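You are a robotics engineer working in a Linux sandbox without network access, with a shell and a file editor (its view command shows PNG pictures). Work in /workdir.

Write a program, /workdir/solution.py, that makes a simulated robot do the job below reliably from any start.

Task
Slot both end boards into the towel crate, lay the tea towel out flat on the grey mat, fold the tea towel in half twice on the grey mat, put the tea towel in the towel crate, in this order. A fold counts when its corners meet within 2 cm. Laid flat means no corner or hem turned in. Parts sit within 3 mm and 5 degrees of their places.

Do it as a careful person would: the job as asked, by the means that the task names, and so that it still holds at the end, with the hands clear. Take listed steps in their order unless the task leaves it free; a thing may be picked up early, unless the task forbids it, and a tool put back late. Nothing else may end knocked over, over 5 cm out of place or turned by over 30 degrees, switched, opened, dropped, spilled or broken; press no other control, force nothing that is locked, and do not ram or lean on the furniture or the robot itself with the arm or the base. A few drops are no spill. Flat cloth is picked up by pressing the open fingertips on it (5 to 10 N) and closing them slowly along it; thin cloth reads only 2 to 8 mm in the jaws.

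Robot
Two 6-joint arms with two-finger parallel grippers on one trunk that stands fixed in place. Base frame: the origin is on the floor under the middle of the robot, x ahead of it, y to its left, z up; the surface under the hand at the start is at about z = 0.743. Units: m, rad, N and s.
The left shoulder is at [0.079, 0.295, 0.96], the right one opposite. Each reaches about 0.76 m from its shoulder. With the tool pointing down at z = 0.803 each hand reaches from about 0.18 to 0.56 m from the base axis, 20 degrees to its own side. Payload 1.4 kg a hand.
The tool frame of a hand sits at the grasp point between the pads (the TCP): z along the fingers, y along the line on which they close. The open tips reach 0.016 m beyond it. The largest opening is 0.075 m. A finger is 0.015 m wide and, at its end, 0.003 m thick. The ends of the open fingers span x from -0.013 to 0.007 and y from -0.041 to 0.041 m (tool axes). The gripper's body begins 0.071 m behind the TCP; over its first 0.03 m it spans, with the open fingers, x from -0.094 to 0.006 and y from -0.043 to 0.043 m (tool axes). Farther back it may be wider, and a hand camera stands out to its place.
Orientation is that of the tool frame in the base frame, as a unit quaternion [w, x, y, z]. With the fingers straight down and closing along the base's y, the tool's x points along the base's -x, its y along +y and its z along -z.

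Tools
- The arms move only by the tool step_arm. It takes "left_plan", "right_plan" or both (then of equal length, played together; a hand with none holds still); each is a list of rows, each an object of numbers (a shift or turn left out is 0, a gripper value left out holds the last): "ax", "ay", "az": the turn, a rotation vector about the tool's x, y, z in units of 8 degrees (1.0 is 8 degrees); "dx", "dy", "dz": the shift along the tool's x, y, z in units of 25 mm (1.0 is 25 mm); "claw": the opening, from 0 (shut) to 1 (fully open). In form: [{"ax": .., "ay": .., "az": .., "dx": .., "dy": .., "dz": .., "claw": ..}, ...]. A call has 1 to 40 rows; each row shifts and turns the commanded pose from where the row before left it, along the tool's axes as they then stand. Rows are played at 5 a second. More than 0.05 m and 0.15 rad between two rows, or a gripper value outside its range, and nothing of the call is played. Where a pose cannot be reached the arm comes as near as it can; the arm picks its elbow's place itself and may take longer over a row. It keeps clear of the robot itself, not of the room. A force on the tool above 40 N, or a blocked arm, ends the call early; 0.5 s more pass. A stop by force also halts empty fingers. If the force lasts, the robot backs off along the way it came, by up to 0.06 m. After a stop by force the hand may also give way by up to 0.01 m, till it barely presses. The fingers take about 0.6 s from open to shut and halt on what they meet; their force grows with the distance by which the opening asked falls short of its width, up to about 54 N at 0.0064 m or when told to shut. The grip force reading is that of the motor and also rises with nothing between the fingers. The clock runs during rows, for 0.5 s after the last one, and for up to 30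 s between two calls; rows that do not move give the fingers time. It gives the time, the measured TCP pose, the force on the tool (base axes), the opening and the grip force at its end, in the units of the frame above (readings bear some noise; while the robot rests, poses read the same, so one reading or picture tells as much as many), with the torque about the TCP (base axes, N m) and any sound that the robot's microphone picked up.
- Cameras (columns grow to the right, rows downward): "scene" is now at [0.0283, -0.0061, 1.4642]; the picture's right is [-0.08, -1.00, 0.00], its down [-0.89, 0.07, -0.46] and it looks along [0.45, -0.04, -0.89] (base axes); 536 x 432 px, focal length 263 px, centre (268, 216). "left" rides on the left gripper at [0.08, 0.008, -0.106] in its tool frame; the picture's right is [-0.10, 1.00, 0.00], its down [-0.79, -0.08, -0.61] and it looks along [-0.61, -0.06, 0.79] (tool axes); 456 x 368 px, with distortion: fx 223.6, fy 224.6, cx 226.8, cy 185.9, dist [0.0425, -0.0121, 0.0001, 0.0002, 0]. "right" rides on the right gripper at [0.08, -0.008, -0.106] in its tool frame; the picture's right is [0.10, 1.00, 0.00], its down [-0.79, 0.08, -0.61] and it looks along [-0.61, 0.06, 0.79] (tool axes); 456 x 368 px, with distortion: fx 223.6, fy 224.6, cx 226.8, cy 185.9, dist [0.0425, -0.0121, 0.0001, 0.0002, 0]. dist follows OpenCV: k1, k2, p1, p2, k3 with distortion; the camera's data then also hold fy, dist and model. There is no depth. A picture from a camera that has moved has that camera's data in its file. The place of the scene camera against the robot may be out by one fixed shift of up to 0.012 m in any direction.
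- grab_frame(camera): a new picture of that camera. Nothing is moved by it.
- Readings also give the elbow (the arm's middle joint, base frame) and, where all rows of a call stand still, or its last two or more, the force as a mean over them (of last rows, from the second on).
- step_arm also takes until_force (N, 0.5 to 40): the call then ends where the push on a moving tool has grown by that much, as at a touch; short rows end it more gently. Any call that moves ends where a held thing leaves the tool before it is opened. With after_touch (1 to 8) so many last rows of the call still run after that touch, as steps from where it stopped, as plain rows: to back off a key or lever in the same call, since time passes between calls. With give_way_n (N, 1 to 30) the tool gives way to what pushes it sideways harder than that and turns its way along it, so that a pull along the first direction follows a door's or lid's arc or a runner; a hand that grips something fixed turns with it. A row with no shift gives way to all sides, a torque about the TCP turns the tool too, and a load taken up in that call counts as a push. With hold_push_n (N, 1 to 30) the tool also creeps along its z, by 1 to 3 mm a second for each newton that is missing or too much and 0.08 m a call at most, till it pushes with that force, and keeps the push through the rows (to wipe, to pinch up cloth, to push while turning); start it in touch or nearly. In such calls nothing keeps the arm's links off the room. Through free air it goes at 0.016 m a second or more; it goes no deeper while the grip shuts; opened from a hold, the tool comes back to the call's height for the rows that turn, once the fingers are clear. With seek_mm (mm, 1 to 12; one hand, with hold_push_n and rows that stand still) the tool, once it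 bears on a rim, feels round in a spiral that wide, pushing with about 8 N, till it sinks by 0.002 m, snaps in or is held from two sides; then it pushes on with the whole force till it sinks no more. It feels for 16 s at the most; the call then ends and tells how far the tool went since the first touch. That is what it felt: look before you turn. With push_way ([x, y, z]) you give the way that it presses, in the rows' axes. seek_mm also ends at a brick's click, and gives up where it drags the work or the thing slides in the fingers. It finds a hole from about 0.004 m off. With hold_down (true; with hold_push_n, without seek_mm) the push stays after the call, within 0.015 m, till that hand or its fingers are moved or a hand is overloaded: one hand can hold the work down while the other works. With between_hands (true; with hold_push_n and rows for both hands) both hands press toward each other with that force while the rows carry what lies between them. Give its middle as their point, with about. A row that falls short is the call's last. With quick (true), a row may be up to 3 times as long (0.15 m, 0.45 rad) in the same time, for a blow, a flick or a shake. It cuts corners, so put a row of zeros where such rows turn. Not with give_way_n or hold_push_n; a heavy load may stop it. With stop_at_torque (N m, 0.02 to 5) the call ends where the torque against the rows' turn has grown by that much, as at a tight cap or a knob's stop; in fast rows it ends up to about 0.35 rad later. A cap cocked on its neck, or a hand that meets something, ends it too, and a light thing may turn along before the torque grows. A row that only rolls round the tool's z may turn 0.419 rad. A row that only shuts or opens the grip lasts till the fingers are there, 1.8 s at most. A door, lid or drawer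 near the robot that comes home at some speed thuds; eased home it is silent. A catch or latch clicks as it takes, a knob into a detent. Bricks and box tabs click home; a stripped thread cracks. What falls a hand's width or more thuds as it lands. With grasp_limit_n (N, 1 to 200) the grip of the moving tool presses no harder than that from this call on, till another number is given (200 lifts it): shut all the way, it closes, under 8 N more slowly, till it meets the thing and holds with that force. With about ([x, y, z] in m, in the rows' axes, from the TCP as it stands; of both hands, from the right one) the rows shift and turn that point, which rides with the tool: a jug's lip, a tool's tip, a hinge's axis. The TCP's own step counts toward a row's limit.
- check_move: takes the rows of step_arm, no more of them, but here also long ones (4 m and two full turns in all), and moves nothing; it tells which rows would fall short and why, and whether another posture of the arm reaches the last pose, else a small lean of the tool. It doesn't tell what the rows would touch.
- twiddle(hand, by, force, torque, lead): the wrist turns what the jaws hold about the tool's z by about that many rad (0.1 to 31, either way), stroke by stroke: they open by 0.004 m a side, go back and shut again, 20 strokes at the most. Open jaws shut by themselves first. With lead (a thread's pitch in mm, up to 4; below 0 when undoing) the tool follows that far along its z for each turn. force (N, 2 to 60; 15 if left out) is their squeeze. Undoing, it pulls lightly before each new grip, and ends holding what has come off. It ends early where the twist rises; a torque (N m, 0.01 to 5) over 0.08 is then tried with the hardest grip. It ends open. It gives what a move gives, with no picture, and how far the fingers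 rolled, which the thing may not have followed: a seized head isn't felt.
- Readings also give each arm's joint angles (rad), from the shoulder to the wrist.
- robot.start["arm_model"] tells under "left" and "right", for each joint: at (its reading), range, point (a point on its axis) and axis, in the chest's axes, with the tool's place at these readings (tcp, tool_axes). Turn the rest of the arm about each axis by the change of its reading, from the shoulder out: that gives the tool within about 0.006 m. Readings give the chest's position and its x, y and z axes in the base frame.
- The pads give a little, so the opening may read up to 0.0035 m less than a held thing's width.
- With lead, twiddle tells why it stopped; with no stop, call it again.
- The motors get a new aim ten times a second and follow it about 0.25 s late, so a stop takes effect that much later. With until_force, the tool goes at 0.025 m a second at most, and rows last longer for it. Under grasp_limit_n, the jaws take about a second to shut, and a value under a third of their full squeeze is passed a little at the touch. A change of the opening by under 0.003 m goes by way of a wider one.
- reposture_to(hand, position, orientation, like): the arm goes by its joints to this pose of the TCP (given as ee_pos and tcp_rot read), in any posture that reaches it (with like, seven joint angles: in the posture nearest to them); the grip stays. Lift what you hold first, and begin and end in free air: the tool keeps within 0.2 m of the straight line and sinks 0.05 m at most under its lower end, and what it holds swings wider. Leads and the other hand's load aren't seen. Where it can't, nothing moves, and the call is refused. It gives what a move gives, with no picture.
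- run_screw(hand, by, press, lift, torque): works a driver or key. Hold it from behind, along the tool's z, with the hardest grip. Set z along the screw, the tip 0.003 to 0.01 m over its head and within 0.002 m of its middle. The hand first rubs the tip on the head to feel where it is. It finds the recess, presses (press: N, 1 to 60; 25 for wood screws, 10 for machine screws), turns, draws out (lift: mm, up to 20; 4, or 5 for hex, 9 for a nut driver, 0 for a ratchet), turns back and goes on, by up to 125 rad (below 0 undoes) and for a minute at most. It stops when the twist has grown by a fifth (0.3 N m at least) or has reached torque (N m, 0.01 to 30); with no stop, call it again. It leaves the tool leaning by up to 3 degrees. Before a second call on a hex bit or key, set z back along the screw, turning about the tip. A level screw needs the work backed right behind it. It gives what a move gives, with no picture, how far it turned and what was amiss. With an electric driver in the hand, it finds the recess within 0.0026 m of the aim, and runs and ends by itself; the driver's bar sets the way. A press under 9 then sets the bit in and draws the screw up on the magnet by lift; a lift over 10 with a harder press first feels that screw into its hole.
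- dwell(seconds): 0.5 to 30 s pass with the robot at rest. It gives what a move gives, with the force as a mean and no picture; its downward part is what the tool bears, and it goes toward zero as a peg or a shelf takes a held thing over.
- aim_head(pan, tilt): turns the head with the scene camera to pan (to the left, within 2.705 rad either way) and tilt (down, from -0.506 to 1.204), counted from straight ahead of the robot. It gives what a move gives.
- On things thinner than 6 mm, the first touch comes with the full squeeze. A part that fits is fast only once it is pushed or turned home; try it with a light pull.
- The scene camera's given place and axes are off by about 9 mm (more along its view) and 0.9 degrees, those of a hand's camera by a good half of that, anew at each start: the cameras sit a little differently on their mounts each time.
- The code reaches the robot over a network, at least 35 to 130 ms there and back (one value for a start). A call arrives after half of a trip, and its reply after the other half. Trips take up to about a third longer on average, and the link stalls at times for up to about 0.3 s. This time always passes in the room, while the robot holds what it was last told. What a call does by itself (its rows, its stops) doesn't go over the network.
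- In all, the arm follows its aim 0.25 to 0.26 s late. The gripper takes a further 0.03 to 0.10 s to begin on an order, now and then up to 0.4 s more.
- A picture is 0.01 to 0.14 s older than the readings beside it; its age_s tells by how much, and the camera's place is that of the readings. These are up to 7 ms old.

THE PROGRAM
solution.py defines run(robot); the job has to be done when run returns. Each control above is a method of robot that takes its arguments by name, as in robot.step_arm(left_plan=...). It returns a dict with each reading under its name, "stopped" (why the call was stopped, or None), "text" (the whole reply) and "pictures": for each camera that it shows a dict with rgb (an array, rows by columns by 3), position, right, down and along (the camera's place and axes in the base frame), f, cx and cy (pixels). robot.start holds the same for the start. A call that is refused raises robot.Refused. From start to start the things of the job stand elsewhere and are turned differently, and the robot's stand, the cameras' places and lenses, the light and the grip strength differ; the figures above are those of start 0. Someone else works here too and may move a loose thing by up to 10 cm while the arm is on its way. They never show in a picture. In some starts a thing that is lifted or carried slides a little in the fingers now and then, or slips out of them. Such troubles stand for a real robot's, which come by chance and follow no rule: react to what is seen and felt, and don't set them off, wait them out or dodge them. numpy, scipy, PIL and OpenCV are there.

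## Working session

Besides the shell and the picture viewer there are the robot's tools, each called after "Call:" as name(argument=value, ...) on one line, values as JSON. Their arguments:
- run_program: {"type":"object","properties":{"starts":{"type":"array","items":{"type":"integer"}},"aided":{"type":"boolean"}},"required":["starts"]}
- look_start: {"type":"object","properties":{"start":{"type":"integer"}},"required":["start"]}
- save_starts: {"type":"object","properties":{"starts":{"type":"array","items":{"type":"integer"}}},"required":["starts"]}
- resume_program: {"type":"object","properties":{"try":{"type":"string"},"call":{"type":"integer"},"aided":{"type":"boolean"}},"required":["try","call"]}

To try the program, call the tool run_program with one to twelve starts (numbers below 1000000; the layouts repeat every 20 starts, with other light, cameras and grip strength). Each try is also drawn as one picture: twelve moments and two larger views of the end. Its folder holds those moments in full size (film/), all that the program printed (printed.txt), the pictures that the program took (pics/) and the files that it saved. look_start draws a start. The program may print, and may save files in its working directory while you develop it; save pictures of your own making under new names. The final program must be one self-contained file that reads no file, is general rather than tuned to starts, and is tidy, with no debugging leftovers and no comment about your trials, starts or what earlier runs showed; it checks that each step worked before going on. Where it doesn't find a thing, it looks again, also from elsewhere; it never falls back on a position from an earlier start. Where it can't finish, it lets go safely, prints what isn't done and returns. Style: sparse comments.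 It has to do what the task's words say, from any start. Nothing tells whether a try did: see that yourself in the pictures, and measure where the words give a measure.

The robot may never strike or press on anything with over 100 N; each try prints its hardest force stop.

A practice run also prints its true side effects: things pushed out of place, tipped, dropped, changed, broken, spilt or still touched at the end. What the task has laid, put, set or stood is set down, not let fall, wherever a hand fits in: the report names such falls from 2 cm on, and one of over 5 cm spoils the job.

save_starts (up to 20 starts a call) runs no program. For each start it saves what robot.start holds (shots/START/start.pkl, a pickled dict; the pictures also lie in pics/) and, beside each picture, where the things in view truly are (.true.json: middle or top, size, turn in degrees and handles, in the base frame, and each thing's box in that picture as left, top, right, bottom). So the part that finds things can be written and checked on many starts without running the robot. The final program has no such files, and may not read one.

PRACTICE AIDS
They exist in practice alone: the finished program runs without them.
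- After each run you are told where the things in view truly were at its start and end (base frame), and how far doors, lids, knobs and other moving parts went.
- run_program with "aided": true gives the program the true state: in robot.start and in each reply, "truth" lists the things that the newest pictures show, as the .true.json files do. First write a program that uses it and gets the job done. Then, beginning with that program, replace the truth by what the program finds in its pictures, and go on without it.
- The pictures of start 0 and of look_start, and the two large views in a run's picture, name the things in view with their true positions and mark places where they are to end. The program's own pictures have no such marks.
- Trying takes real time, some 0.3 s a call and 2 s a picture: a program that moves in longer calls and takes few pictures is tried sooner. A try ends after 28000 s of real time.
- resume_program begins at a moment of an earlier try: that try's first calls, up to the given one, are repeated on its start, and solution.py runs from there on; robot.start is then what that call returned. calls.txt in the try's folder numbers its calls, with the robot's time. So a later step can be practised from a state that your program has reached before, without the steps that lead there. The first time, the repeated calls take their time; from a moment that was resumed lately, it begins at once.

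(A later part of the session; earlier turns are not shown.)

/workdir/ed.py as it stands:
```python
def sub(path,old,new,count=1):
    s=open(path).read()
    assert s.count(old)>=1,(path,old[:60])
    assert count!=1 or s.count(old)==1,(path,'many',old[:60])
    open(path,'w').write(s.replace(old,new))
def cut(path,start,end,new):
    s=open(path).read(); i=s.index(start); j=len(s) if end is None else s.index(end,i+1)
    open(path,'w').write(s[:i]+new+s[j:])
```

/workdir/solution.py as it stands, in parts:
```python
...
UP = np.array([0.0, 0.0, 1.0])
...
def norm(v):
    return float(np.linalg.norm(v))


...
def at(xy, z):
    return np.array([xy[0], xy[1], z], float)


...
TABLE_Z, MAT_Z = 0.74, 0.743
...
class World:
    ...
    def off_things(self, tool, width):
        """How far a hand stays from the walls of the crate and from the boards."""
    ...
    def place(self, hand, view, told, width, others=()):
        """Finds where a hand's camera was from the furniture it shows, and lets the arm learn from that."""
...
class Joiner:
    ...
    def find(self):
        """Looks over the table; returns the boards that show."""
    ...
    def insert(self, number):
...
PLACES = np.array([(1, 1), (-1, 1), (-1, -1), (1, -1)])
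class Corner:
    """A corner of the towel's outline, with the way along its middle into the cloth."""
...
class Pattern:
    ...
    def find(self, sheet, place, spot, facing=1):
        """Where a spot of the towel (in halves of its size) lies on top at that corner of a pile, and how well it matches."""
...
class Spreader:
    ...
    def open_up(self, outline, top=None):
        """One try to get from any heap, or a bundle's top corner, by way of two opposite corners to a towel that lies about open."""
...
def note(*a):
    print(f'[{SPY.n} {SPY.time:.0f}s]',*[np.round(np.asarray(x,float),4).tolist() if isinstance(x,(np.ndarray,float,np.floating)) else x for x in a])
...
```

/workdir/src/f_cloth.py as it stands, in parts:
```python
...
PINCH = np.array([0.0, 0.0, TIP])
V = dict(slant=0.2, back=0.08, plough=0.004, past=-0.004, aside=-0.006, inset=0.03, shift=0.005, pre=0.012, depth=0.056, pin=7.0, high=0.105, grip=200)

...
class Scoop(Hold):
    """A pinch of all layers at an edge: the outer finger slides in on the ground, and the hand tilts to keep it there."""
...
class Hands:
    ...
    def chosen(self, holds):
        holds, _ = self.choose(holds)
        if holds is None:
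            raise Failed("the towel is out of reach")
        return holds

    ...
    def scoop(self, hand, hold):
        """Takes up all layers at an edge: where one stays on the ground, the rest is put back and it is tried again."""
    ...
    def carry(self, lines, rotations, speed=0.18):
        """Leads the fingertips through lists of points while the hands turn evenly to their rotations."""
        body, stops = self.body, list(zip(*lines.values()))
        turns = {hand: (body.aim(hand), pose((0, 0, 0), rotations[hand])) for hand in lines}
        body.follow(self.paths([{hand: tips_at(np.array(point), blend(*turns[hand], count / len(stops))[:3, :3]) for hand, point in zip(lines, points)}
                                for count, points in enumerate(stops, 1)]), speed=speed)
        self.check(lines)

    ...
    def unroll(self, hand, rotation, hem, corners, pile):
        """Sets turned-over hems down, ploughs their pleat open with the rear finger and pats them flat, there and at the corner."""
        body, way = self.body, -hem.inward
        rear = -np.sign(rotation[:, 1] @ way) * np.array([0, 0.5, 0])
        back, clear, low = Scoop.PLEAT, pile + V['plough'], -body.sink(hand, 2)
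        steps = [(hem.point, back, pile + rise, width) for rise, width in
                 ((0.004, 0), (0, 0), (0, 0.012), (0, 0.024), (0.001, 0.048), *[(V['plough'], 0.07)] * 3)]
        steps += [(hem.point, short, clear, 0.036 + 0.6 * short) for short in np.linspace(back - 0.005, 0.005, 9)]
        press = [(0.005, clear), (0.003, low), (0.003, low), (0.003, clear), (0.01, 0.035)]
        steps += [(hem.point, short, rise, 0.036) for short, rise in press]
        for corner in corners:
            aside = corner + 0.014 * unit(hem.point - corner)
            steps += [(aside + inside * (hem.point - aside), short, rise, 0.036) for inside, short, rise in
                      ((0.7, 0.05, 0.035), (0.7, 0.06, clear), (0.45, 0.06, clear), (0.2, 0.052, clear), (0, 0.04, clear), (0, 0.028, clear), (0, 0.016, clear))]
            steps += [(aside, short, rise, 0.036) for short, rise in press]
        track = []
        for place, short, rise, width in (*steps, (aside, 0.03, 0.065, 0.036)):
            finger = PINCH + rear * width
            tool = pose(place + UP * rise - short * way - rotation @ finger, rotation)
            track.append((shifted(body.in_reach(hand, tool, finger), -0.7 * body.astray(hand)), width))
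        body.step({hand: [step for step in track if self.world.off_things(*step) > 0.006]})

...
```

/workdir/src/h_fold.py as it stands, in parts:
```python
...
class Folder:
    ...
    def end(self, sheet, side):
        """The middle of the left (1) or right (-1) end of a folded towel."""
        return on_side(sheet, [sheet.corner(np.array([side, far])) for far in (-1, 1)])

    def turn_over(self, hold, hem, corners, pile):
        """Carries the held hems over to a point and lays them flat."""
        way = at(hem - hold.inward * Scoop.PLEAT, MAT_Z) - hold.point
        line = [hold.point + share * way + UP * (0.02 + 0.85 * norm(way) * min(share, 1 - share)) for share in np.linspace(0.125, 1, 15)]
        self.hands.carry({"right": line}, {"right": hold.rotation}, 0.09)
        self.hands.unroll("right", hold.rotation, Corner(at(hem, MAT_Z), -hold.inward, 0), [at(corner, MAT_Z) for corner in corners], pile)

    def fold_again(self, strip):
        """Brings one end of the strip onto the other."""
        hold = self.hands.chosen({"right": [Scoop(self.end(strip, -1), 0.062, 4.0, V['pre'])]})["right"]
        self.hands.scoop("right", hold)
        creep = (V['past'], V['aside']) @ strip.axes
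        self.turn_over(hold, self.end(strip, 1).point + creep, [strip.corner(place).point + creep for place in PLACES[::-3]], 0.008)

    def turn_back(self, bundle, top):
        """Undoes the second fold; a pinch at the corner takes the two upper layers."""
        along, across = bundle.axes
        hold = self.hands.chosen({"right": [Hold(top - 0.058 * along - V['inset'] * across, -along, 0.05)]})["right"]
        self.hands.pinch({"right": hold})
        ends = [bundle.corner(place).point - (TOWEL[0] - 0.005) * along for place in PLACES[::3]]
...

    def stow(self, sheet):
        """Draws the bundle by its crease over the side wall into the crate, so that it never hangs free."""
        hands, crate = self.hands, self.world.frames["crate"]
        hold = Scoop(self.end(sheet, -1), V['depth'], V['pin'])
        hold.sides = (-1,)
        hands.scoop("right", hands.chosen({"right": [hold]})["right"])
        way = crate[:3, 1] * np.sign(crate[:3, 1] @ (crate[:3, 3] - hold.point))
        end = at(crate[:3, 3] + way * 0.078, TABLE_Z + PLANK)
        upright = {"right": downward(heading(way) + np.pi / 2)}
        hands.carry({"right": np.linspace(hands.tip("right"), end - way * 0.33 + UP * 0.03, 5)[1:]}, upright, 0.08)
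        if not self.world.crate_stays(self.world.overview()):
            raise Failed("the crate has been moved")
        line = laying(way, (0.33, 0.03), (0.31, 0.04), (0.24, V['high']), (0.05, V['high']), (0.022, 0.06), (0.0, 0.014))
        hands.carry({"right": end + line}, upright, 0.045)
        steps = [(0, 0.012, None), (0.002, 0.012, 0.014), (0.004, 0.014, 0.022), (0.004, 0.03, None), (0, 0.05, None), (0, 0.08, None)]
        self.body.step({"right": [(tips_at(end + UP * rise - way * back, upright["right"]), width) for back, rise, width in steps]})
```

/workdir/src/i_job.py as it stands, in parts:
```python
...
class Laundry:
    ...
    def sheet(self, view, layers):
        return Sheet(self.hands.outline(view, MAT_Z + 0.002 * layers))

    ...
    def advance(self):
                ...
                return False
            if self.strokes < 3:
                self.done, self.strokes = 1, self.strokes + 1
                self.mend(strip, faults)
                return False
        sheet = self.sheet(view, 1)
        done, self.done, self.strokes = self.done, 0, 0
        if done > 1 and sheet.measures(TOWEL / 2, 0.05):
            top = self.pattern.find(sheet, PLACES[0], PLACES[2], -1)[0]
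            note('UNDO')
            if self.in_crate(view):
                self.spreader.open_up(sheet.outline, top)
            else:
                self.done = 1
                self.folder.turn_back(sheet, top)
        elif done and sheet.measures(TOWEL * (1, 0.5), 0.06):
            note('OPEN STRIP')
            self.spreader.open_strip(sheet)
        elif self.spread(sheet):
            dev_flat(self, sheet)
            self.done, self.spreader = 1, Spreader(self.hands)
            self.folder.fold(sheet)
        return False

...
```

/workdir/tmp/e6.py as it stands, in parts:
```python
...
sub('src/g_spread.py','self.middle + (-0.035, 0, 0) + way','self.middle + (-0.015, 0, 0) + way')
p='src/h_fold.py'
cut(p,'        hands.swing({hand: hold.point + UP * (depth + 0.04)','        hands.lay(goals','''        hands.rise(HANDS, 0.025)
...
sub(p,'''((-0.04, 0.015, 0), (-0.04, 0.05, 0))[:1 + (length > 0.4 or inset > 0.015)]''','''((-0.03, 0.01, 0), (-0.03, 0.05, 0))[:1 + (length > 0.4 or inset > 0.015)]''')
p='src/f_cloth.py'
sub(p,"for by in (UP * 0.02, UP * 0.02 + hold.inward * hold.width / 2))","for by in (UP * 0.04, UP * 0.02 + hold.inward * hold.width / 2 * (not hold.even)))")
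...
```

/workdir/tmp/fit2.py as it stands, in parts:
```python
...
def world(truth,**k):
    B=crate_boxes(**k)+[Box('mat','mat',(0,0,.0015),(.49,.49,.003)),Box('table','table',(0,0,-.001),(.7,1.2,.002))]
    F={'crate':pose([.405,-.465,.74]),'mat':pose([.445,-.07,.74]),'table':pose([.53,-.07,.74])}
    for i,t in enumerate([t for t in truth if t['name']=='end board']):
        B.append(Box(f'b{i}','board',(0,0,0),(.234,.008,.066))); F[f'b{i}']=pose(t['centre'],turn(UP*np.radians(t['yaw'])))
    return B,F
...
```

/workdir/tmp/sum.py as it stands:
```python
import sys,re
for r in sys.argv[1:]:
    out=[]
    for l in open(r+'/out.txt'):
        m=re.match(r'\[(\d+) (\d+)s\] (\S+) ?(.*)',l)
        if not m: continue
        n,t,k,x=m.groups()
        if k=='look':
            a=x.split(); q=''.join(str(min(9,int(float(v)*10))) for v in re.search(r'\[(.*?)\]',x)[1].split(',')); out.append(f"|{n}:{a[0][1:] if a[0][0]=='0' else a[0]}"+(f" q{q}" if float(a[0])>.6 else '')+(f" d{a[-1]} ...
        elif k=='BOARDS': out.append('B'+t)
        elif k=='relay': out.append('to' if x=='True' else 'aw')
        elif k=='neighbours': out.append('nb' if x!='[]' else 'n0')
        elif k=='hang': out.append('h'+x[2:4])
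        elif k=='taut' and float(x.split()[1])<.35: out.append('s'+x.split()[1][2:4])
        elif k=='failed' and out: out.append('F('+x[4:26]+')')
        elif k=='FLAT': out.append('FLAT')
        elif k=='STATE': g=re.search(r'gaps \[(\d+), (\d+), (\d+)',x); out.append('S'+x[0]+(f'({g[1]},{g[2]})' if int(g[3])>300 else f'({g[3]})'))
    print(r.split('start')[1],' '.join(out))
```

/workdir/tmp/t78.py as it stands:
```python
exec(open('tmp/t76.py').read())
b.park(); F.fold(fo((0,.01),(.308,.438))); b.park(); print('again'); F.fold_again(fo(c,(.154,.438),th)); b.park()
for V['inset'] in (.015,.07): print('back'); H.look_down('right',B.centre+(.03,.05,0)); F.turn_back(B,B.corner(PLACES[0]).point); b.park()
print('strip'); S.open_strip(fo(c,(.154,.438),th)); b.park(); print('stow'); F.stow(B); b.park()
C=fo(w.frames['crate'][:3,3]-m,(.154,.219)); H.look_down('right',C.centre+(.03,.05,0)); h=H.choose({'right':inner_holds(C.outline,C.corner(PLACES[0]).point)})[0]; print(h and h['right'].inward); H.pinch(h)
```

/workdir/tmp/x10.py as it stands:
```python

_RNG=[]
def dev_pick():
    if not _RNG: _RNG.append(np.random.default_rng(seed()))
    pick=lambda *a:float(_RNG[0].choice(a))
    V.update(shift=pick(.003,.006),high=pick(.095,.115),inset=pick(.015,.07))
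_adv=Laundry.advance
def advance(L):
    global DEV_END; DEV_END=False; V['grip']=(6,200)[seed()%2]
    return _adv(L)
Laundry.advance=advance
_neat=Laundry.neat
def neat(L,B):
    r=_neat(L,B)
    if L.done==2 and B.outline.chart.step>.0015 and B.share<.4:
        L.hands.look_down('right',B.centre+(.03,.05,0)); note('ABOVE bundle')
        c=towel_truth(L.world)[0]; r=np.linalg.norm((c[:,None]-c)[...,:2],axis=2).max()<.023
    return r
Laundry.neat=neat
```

```bash
cd /workdir; cat > tmp/e.py <<'E'
from ed import *
cut('src/h_fold.py','    def turn_over(self','    def stow(self, sheet):','''    def fold_again(self, strip):
        """Brings one end of the strip onto the other; it is laid a little short, since ploughing draws it on."""
        hands, creep = self.hands, (V['past'], V['aside']) @ strip.axes
        hem, *corners = (at(place.point + creep, MAT_Z) for place in (self.end(strip, 1), *map(strip.corner, PLACES[::-3])))
        hold = hands.chosen({"right": [Scoop(self.end(strip, -1), 0.062, 4.0, V['pre'])]})["right"]
        hands.scoop("right", hold)
        way = hem - strip.axes[0] * Scoop.PLEAT - hold.point
        line = [hold.point + share * way + UP * (0.02 + 0.85 * norm(way) * min(share, 1 - share)) for share in np.linspace(0.125, 1, 15)]
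        hands.carry({"right": line}, {"right": hold.rotation}, 0.09)
        hands.unroll("right", hold.rotation, Corner(hem, -hold.inward, 0), corners, 0.008)

''')
sub('src/f_cloth.py','[step for step in track if self.world.off_things(*step) > 0.006]','track'); sub('src/f_cloth.py',' inset=0.03,','')
cut('src/i_job.py','''            top = self.pattern.find(sheet, PLACES[0], PLACES[2], -1)[0]''','''        elif done and sheet''','''            note('UNDO')
            self.spreader.open_up(sheet.outline, self.pattern.find(sheet, PLACES[0], PLACES[2], -1)[0])
''')
E
python3 -c "import sys;sys.path.insert(0,'.');exec(open('tmp/e.py').read())"; sed -i 's/,inset=pick(.015,.07)//' tmp/x10.py; sed -i '/turn_back/d' tmp/t78.py; ./py tmp/t78.py 018_start1; ./mkall tmp/x10.py; python3 -m pyflakes solution.py 2>/dev/null | head; cp -r src src_091; sed -n '/def advance/,/def put_down/p' src/i_job.py
```

```text
again
strip
stow
[-1.     -0.0016  0.    ]
    def advance(self):
        """Does the next thing that is due; True once the folded towel lies in the crate."""
        view = self.look()
        dev_state(self, view)
        if self.done > 2 and self.in_crate(view):
            centre = self.sheet(view, 6).centre
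            above = self.hands.look_down("right", centre + (0.03, 0.05, 0))
            note('ABOVE crate')
            if self.neat(Sheet(Outline(Chart(above, MAT_Z + 0.012, centre, 0.36, 0.001)))) and DEV_END:
                return True
        elif self.done > 1 and self.neat(bundle := self.sheet(view, 4)):
            self.done = 3
            self.folder.stow(bundle)
            return False
        if self.done > 0 and (faults := self.faults(strip := self.sheet(view, 2))):
            worst = max(norm(shift) for _, shift in faults.values())
            if worst < 0.007 + 0.002 * self.strokes:
                self.done, self.bottom = 2, [faults["left"][0], strip.corner(PLACES[3]).point]
                self.folder.fold_again(strip)
                return False
            if self.strokes < 3:
                self.done, self.strokes = 1, self.strokes + 1
                self.mend(strip, faults)
                return False
        sheet = self.sheet(view, 1)
        done, self.done, self.strokes = self.done, 0, 0
        if done > 1 and sheet.measures(TOWEL / 2, 0.05):
            note('UNDO')
            self.spreader.open_up(sheet.outline, self.pattern.find(sheet, PLACES[0], PLACES[2], -1)[0])
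        elif done and sheet.measures(TOWEL * (1, 0.5), 0.06):
            note('OPEN STRIP')
            self.spreader.open_strip(sheet)
        elif self.spread(sheet):
            dev_flat(self, sheet)
            self.done, self.spreader = 1, Spreader(self.hands)
            self.folder.fold(sheet)
        return False

    def put_down(self):
```

Call:
run_program(starts=[112,113,114,115,116,117,118,119,120,121,122,123], aided=true)

```text
start 112: the program ran to its end; ended at 1007 s after 494 calls; force stops 0; side effects: none; picture: runs/091_start112/film.png
truly, at the start (base frame, m): end board middle [0.289, 0.331, 0.778], turned -100.0 degrees; end board middle [0.338, 0.322, 0.778], turned -100.0 degrees; tea towel middle [0.498, 0.309, 0.759], its own corners [[0.451, 0.386, 0.741], [0.403, 0.274, 0.741], [0.595, 0.3, 0.741], [0.554, 0.376, 0.741]], 24% lying open; grey mat top [0.445, -0.07, 0.743], turned -90.0 degrees; towel crate top [0.405, -0.465, 0.748], turned -90.0 degrees; board rest middle [0.314, 0.326, 0.75], turned -100.0 degrees
truly, at the end (base frame, m): end board middle [0.24, -0.465, 0.781], turned 90.0 degrees; end board middle [0.57, -0.465, 0.781], turned -90.0 degrees; tea towel middle [0.443, -0.059, 0.746], its own corners [[0.549, -0.265, 0.752], [0.534, -0.247, 0.758], [0.487, 0.148, 0.752], [0.493, 0.16, 0.753]], 51% lying open; grey mat top [0.445, -0.07, 0.743], turned -90.0 degrees; towel crate top [0.405, -0.465, 0.748], turned -90.0 degrees; towel crate middle [0.405, -0.465, 0.77], turned -90.0 degrees; board rest middle [0.315, 0.326, 0.75], turned -96.0 degrees
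Not done: fold it once; fold it twice; put it in the crate
! END 1007 spread 429 seated [True, True]
wall 1838 cpu 68

start 113: the program ran to its end; ended at 1029 s after 527 calls; force stops 0; side effects: none; picture: runs/091_start113/film.png
truly, at the start (base frame, m): end board middle [0.277, 0.35, 0.778], turned -110.0 degrees; end board middle [0.324, 0.333, 0.778], turned -110.0 degrees; tea towel middle [0.498, 0.309, 0.759], its own corners [[0.451, 0.386, 0.741], [0.403, 0.274, 0.741], [0.595, 0.3, 0.741], [0.554, 0.376, 0.741]], 24% lying open; grey mat top [0.445, -0.07, 0.743], turned -90.0 degrees; towel crate top [0.405, -0.465, 0.748], turned -90.0 degrees; board rest middle [0.301, 0.342, 0.75], turned -110.0 degrees
truly, at the end (base frame, m): end board middle [0.24, -0.465, 0.781], turned 90.0 degrees; end board middle [0.57, -0.465, 0.781], turned -90.0 degrees; tea towel middle [0.363, -0.074, 0.759], its own corners [[0.503, -0.145, 0.744], [0.509, -0.111, 0.744], [0.286, 0.042, 0.766], [0.344, 0.023, 0.745]], 25% lying open; grey mat top [0.445, -0.07, 0.743], turned -90.0 degrees; towel crate top [0.405, -0.465, 0.748], turned -90.0 degrees; board rest middle [0.3, 0.342, 0.75], turned -110.0 degrees; towel crate middle [0.405, -0.465, 0.77], turned -90.0 degrees
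Not done: lay the towel out flat; fold it once; fold it twice; put it in the crate
! END 1029 spread 286 seated [True, True]
wall 2626 cpu 67

start 114: the program ran to its end; ended at 1031 s after 523 calls; force stops 0; side effects: none; picture: runs/091_start114/film.png
truly, at the start (base frame, m): end board middle [0.302, 0.314, 0.778], turned -90.0 degrees; end board middle [0.352, 0.315, 0.778], turned -90.0 degrees; tea towel middle [0.498, 0.309, 0.759], its own corners [[0.451, 0.386, 0.741], [0.403, 0.274, 0.741], [0.595, 0.3, 0.741], [0.554, 0.376, 0.741]], 24% lying open; grey mat top [0.445, -0.07, 0.743], turned -90.0 degrees; towel crate top [0.405, -0.465, 0.748], turned -90.0 degrees; board rest middle [0.327, 0.315, 0.75], turned -90.0 degrees; towel crate middle [0.405, -0.465, 0.77], turned -90.0 degrees
truly, at the end (base frame, m): end board middle [0.239, -0.465, 0.781], turned 90.0 degrees; end board middle [0.57, -0.466, 0.781], turned -90.0 degrees; tea towel middle [0.449, -0.052, 0.746], its own corners [[0.295, -0.257, 0.744], [0.597, -0.264, 0.745], [0.599, 0.167, 0.744], [0.309, 0.156, 0.747]], 94% lying open; grey mat top [0.445, -0.07, 0.743], turned -90.0 degrees; towel crate top [0.405, -0.465, 0.748], turned -90.0 degrees; towel crate middle [0.405, -0.465, 0.77], turned -90.0 degrees; board rest middle [0.324, 0.315, 0.75], turned -90.0 degrees
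Not done: lay the towel out flat; fold it once; fold it twice; put it in the crate
! END 1031 spread 522 seated [True, True]
wall 2593 cpu 63

start 115: the program ran to its end; ended at 1028 s after 524 calls; force stops 0; side effects: none; picture: runs/091_start115/film.png
truly, at the start (base frame, m): end board middle [0.276, 0.369, 0.778], turned -85.0 degrees; end board middle [0.326, 0.374, 0.778], turned -85.0 degrees; tea towel middle [0.498, 0.309, 0.759], its own corners [[0.451, 0.386, 0.741], [0.403, 0.274, 0.741], [0.595, 0.3, 0.741], [0.554, 0.376, 0.741]], 24% lying open; grey mat top [0.445, -0.07, 0.743], turned -90.0 degrees; towel crate top [0.405, -0.465, 0.748], turned -90.0 degrees; board rest middle [0.301, 0.372, 0.75], turned -85.0 degrees; towel crate middle [0.405, -0.465, 0.77], turned -90.0 degrees
truly, at the end (base frame, m): end board middle [0.24, -0.464, 0.781], turned 90.0 degrees; end board middle [0.57, -0.466, 0.781], turned -90.0 degrees; tea towel middle [0.38, -0.041, 0.748], its own corners [[0.329, -0.249, 0.746], [0.529, -0.189, 0.747], [0.387, 0.181, 0.741], [0.447, 0.106, 0.755]], 56% lying open; grey mat top [0.445, -0.07, 0.743], turned -90.0 degrees; towel crate top [0.405, -0.465, 0.748], turned -90.0 degrees; board rest middle [0.3, 0.372, 0.75], turned -84.0 degrees; towel crate middle [0.405, -0.465, 0.77], turned -90.0 degrees
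Not done: lay the towel out flat; fold it once; fold it twice; put it in the crate
! END 1028 spread 434 seated [True, True]
wall 2263 cpu 67

start 116: the program ran to its end; ended at 1031 s after 514 calls; force stops 0; side effects: none; picture: runs/091_start116/film.png
truly, at the start (base frame, m): end board middle [0.285, 0.325, 0.778], turned -110.0 degrees; end board middle [0.332, 0.309, 0.778], turned -110.0 degrees; tea towel middle [0.498, 0.309, 0.759], its own corners [[0.451, 0.386, 0.741], [0.403, 0.274, 0.741], [0.595, 0.3, 0.741], [0.554, 0.376, 0.741]], 24% lying open; grey mat top [0.445, -0.07, 0.743], turned -90.0 degrees; towel crate top [0.405, -0.465, 0.748], turned -90.0 degrees; board rest middle [0.309, 0.317, 0.75], turned -110.0 degrees; towel crate middle [0.405, -0.465, 0.77], turned -90.0 degrees
truly, at the end (base frame, m): end board middle [0.24, -0.465, 0.781], turned 90.0 degrees; end board middle [0.57, -0.466, 0.781], turned -90.0 degrees; tea towel middle [0.44, -0.053, 0.745], its own corners [[0.289, -0.27, 0.746], [0.599, -0.264, 0.744], [0.6, 0.16, 0.744], [0.293, 0.157, 0.744]], 99% lying open; grey mat top [0.445, -0.07, 0.743], turned -90.0 degrees; towel crate top [0.405, -0.465, 0.748], turned -90.0 degrees; towel crate middle [0.405, -0.465, 0.77], turned -90.0 degrees; board rest middle [0.307, 0.318, 0.75], turned -107.0 degrees
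Not done: lay the towel out flat; fold it once; fold it twice; put it in the crate
! END 1031 spread 531 seated [True, True]
wall 1961 cpu 69

start 117: the program ran to its end; ended at 1012 s after 506 calls; force stops 0; side effects: none; picture: runs/091_start117/film.png
truly, at the start (base frame, m): end board middle [0.269, 0.319, 0.778], turned -80.0 degrees; end board middle [0.318, 0.328, 0.778], turned -80.0 degrees; tea towel middle [0.498, 0.309, 0.759], its own corners [[0.451, 0.386, 0.741], [0.403, 0.274, 0.741], [0.595, 0.3, 0.741], [0.554, 0.376, 0.741]], 24% lying open; grey mat top [0.445, -0.07, 0.743], turned -90.0 degrees; towel crate top [0.405, -0.465, 0.748], turned -90.0 degrees; board rest middle [0.294, 0.323, 0.75], turned -80.0 degrees; towel crate middle [0.405, -0.465, 0.77], turned -90.0 degrees
truly, at the end (base frame, m): end board middle [0.24, -0.465, 0.781], turned 90.0 degrees; end board middle [0.57, -0.465, 0.781], turned -90.0 degrees; tea towel middle [0.458, -0.041, 0.745], its own corners [[0.31, 0.166, 0.751], [0.598, 0.183, 0.744], [0.616, -0.228, 0.761], [0.316, -0.268, 0.744]], 97% lying open; grey mat top [0.445, -0.07, 0.743], turned -90.0 degrees; towel crate top [0.405, -0.465, 0.748], turned -90.0 degrees; towel crate middle [0.405, -0.465, 0.77], turned -90.0 degrees; board rest middle [0.291, 0.323, 0.75], turned -79.0 degrees
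Not done: lay the towel out flat; fold it once; fold it twice; put it in the crate
! END 1012 spread 532 seated [True, True]
wall 2056 cpu 72

start 118: the program ran to its end; ended at 1021 s after 498 calls; force stops 0; side effects: none; picture: runs/091_start118/film.png
truly, at the start (base frame, m): end board middle [0.217, 0.347, 0.778], turned -95.0 degrees; end board middle [0.267, 0.343, 0.778], turned -95.0 degrees; tea towel middle [0.498, 0.309, 0.759], its own corners [[0.451, 0.386, 0.741], [0.403, 0.274, 0.741], [0.595, 0.3, 0.741], [0.554, 0.376, 0.741]], 24% lying open; grey mat top [0.445, -0.07, 0.743], turned -90.0 degrees; towel crate top [0.405, -0.465, 0.748], turned -90.0 degrees; board rest middle [0.242, 0.345, 0.75], turned -95.0 degrees; towel crate middle [0.405, -0.465, 0.77], turned -90.0 degrees
truly, at the end (base frame, m): end board middle [0.239, -0.465, 0.781], turned 90.0 degrees; end board middle [0.57, -0.465, 0.781], turned -90.0 degrees; tea towel middle [0.367, -0.054, 0.753], its own corners [[0.439, -0.233, 0.744], [0.431, -0.251, 0.751], [0.376, 0.121, 0.744], [0.342, 0.12, 0.744]], 37% lying open; grey mat top [0.445, -0.07, 0.743], turned -90.0 degrees; towel crate top [0.405, -0.465, 0.748], turned -90.0 degrees; board rest middle [0.24, 0.345, 0.75], turned -89.0 degrees; towel crate middle [0.405, -0.465, 0.77], turned -90.0 degrees
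Not done: lay the towel out flat; fold it once; fold it twice; put it in the crate
! END 1021 spread 382 seated [True, True]
wall 2712 cpu 69

start 119: the program ran to its end; ended at 1018 s after 476 calls; force stops 0; side effects: none; picture: runs/091_start119/film.png
truly, at the start (base frame, m): end board middle [0.251, 0.337, 0.778], turned -95.0 degrees; end board middle [0.301, 0.332, 0.778], turned -95.0 degrees; tea towel middle [0.498, 0.309, 0.759], its own corners [[0.451, 0.386, 0.741], [0.403, 0.274, 0.741], [0.595, 0.3, 0.741], [0.554, 0.376, 0.741]], 24% lying open; grey mat top [0.445, -0.07, 0.743], turned -90.0 degrees; towel crate top [0.405, -0.465, 0.748], turned -90.0 degrees; board rest middle [0.276, 0.335, 0.75], turned -95.0 degrees
truly, at the end (base frame, m): end board middle [0.24, -0.464, 0.781], turned 90.0 degrees; end board middle [0.57, -0.465, 0.781], turned -90.0 degrees; tea towel middle [0.458, -0.059, 0.747], its own corners [[0.605, -0.285, 0.744], [0.306, -0.261, 0.748], [0.336, 0.149, 0.75], [0.608, 0.142, 0.744]], 90% lying open; grey mat top [0.445, -0.07, 0.743], turned -90.0 degrees; towel crate top [0.405, -0.465, 0.748], turned -90.0 degrees; towel crate middle [0.405, -0.465, 0.77], turned -90.0 degrees; board rest middle [0.275, 0.335, 0.75], turned -94.0 degrees
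Not done: lay the towel out flat; fold it once; fold it twice; put it in the crate
! END 1017 spread 511 seated [True, True]
wall 1795 cpu 67

start 120: the program ran to its end; ended at 1016 s after 532 calls; force stops 0; side effects: none; picture: runs/091_start120/film.png
truly, at the start (base frame, m): end board middle [0.254, 0.306, 0.778], turned -67.0 degrees; end board middle [0.3, 0.326, 0.778], turned -67.0 degrees; tea towel middle [0.498, 0.309, 0.759], its own corners [[0.451, 0.386, 0.741], [0.403, 0.274, 0.741], [0.595, 0.3, 0.741], [0.554, 0.376, 0.741]], 24% lying open; grey mat top [0.445, -0.07, 0.743], turned -90.0 degrees; towel crate top [0.405, -0.465, 0.748], turned -90.0 degrees; board rest middle [0.277, 0.316, 0.75], turned -67.0 degrees; towel crate middle [0.405, -0.465, 0.77], turned -90.0 degrees
truly, at the end (base frame, m): end board middle [0.571, -0.466, 0.781], turned -90.0 degrees; end board middle [0.24, -0.464, 0.781], turned 90.0 degrees; tea towel middle [0.444, -0.059, 0.746], its own corners [[0.559, -0.253, 0.751], [0.562, -0.251, 0.752], [0.465, 0.17, 0.744], [0.468, 0.159, 0.746]], 51% lying open; grey mat top [0.445, -0.07, 0.743], turned -90.0 degrees; towel crate top [0.405, -0.465, 0.748], turned -90.0 degrees; towel crate middle [0.405, -0.465, 0.77], turned -90.0 degrees; board rest middle [0.272, 0.312, 0.75], turned -62.0 degrees
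Not done: fold it once; fold it twice; put it in the crate
! END 1016 spread 433 seated [True, True]
wall 2079 cpu 70

start 121: the program ran to its end; ended at 1027 s after 484 calls; force stops 0; side effects: none; picture: runs/091_start121/film.png
truly, at the start (base frame, m): end board middle [0.223, 0.329, 0.778], turned -82.0 degrees; end board middle [0.273, 0.336, 0.778], turned -82.0 degrees; tea towel middle [0.498, 0.309, 0.759], its own corners [[0.451, 0.386, 0.741], [0.403, 0.274, 0.741], [0.595, 0.3, 0.741], [0.554, 0.376, 0.741]], 24% lying open; grey mat top [0.445, -0.07, 0.743], turned -90.0 degrees; towel crate top [0.405, -0.465, 0.748], turned -90.0 degrees; board rest middle [0.248, 0.332, 0.75], turned -82.0 degrees
truly, at the end (base frame, m): 
Not done: fold it once; fold it twice; put it in the crate
! END 1027 spread 480 seated [True, True]
wall 1974 cpu 80

start 122: the program ran to its end; ended at 1075 s after 543 calls; force stops 0; side effects: none; picture: runs/091_start122/film.png
truly, at the start (base frame, m): end board middle [0.265, 0.355, 0.778], turned -102.0 degrees; end board middle [0.314, 0.344, 0.778], turned -102.0 degrees; tea towel middle [0.498, 0.309, 0.759], its own corners [[0.451, 0.386, 0.741], [0.403, 0.274, 0.741], [0.595, 0.3, 0.741], [0.554, 0.376, 0.741]], 24% lying open; grey mat top [0.445, -0.07, 0.743], turned -90.0 degrees; towel crate top [0.405, -0.465, 0.748], turned -90.0 degrees; board rest middle [0.29, 0.35, 0.75], turned -102.0 degrees; towel crate middle [0.405, -0.465, 0.77], turned -90.0 degrees
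truly, at the end (base frame, m): end board middle [0.24, -0.465, 0.781], turned 90.0 degrees; end board middle [0.57, -0.466, 0.781], turned -90.0 degrees; tea towel middle [0.421, -0.05, 0.747], its own corners [[0.335, 0.137, 0.748], [0.554, 0.165, 0.744], [0.558, -0.269, 0.744], [0.325, -0.252, 0.745]], 80% lying open; grey mat top [0.445, -0.07, 0.743], turned -90.0 degrees; towel crate top [0.405, -0.465, 0.748], turned -90.0 degrees; board rest middle [0.288, 0.35, 0.75], turned -102.0 degrees; towel crate middle [0.405, -0.465, 0.77], turned -90.0 degrees
Not done: lay the towel out flat; fold it once; fold it twice; put it in the crate
! END 1075 spread 476 seated [True, True]
wall 2699 cpu 70

start 123: the program ran to its end; ended at 1011 s after 483 calls; force stops 0; side effects: none; picture: runs/091_start123/film.png
truly, at the start (base frame, m): end board middle [0.29, 0.353, 0.778], turned -81.0 degrees; end board middle [0.339, 0.36, 0.778], turned -81.0 degrees; tea towel middle [0.498, 0.309, 0.759], its own corners [[0.451, 0.386, 0.741], [0.403, 0.274, 0.741], [0.595, 0.3, 0.741], [0.554, 0.376, 0.741]], 24% lying open; grey mat top [0.445, -0.07, 0.743], turned -90.0 degrees; towel crate top [0.405, -0.465, 0.748], turned -90.0 degrees; board rest middle [0.315, 0.357, 0.75], turned -81.0 degrees; towel crate middle [0.405, -0.465, 0.77], turned -90.0 degrees
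truly, at the end (base frame, m): end board middle [0.239, -0.465, 0.781], turned 90.0 degrees; end board middle [0.569, -0.466, 0.781], turned -90.0 degrees; tea towel middle [0.449, -0.067, 0.745], its own corners [[0.31, -0.288, 0.744], [0.578, -0.271, 0.744], [0.609, 0.15, 0.744], [0.3, 0.143, 0.747]], 98% lying open; grey mat top [0.445, -0.07, 0.743], turned -90.0 degrees; towel crate top [0.405, -0.465, 0.748], turned -90.0 degrees; board rest middle [0.313, 0.356, 0.75], turned -81.0 degrees; towel crate middle [0.405, -0.465, 0.77], turned -90.0 degrees
Not done: lay the towel out flat; fold it once; fold it twice; put it in the crate
! END 1011 spread 530 seated [True, True]
wall 1756 cpu 70
```

```bash
cd /workdir && ls runs | tail -15 && python3 tmp/sum.py runs/091_* | cut -c1-220 | head -300
```

```text
088_start1
089_start1
090_start1
091_start112
091_start113
091_start114
091_start115
091_start116
091_start117
091_start118
091_start119
091_start120
091_start121
091_start122
091_start123
112 B178 |113:.23 h51 nb |154:.55 h39 nb |194:.97 q3967 d20 |201:.97 q2977 d18 |208:.98 q2985 d18 aw |225:1.01 q6909 d20 |232:1.00 q6909 d22 |239:1.00 q5909 d23 to |255:1.03 q7089 d10 FLAT S1(34,25) s31 |286:.50 h44 F(le
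113 B183 |117:.23 h47 nb |157:.48 h42 nb s34 |195:.91 q4758 aw |217:1.06 q9849 d4 FLAT S1(36,40) s34 |250:.41 h49 |274:.54 h49 s34 |298:.53 h45 nb |336:.89 q1607 aw s34 |352:.98 q7705 d26 |359:.98 q5605 d23 to |375:1.03 
114 B181 |116:.23 h48 |141:.56 h44 nb s34 |179:.85 q0098 aw |195:1.00 q9993 d14 |202:1.02 q9897 d9 FLAT S1(6,7) S2(8) S3(21) h39 s26 |284:.34 h38 n0 |310:.78 q9359 aw s32 |326:.98 q6677 d25 |333:.98 q5687 d25 |340:.98 q5
115 B187 |123:.23 h58 |147:.57 h38 nb s34 |185:.84 q3479 aw s34 |206:1.04 q0879 d18 |213:1.04 q0989 d12 FLAT S1(52,18) S1(47,18) S1(26,7) S1(4,7) S2(19) S3(23) h28 s26 |335:.39 h46 nb s34 |374:.64 q2069 aw s32 |391:1.00 
116 B174 |110:.23 h46 nb |149:.60 h37 nb |190:.90 q6086 aw |207:1.05 q8898 d3 FLAT S1(33,11) S2(36) h37 F(left hand holds no clo) |267:.23 h55 nb s34 |305:.76 q0084 aw |329:.99 q5778 d41 |336:.99 q4888 d44 |343:.98 q3677
117 B174 |116:.23 h48 F(right hand holds no cl) |136:.25 h25 s18 |158:.25 h34 |184:.49 h41 nb s32 |223:.68 q1385 aw s27 |239:.90 q0970 to F(left hand holds no clo) |253:.85 q0070 to s27 |271:.88 q1440 aw s31 |289:.96 q08
118 B183 |113:.23 h52 |138:.57 h45 nb s33 |182:.88 q0408 aw s33 |204:1.01 q9808 d18 |211:1.01 q9908 d16 |218:1.03 q9608 d13 to |234:1.01 q8238 d10 |241:1.02 q7929 d8 FLAT S1(32,17) S1(20,16) S1(26,31) S1(24,21) S2(35) h4
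119 B208 |121:.23 h42 |145:.62 q0190 h42 nb s34 |188:.86 q0298 aw |204:1.05 q9869 d3 FLAT S1(6,5) S2(10) S3(27) h34 s25 |285:.37 h46 s32 |308:.57 h44 nb s33 |353:.82 q0082 aw s34 |368:1.01 q8774 d18 |375:1.01 q8774 d17 |
120 B218 |134:.23 h47 |159:.42 h51 nb |197:.92 q7299 aw F(towel is no longer whe) |209:.88 q7206 aw F(towel is no longer whe) |215:.88 q7207 aw F(towel is no longer whe) |221:.88 q7206 aw F(towel is no longer whe) |227:.
121 B311 |163:.23 h46 |189:.59 h26 F(right hand holds no cl) |211:.27 h31 s32 |236:.44 h46 nb s34 |274:.79 q6064 aw s34 |295:1.04 q5684 d9 |302:1.04 q4785 d8 FLAT S1(177,216) S1(177,216) S1(177,216) S2(177,216) h37 s24 |
122 B176 |113:.22 h46 nb |152:.50 h57 nb s33 |188:.86 q8099 aw |203:1.01 q9973 d13 |210:1.00 q9983 d15 |217:1.00 q9993 d15 |224:.99 q9994 d15 to |240:1.01 q7588 d10 |247:1.01 q7087 d14 |254:1.01 q7097 d10 |261:1.01 q6497
123 B217 |119:.23 h57 nb F(right hand holds no cl) |156:.63 q1077 aw |171:1.02 q7456 d13 |178:1.00 q8567 d20 |185:1.00 q8357 d24 |192:.99 q8506 d26 to |207:1.03 q0798 d10 |214:1.04 q4799 d6 FLAT S1(31,12) S1(10,7) S1(39,
```

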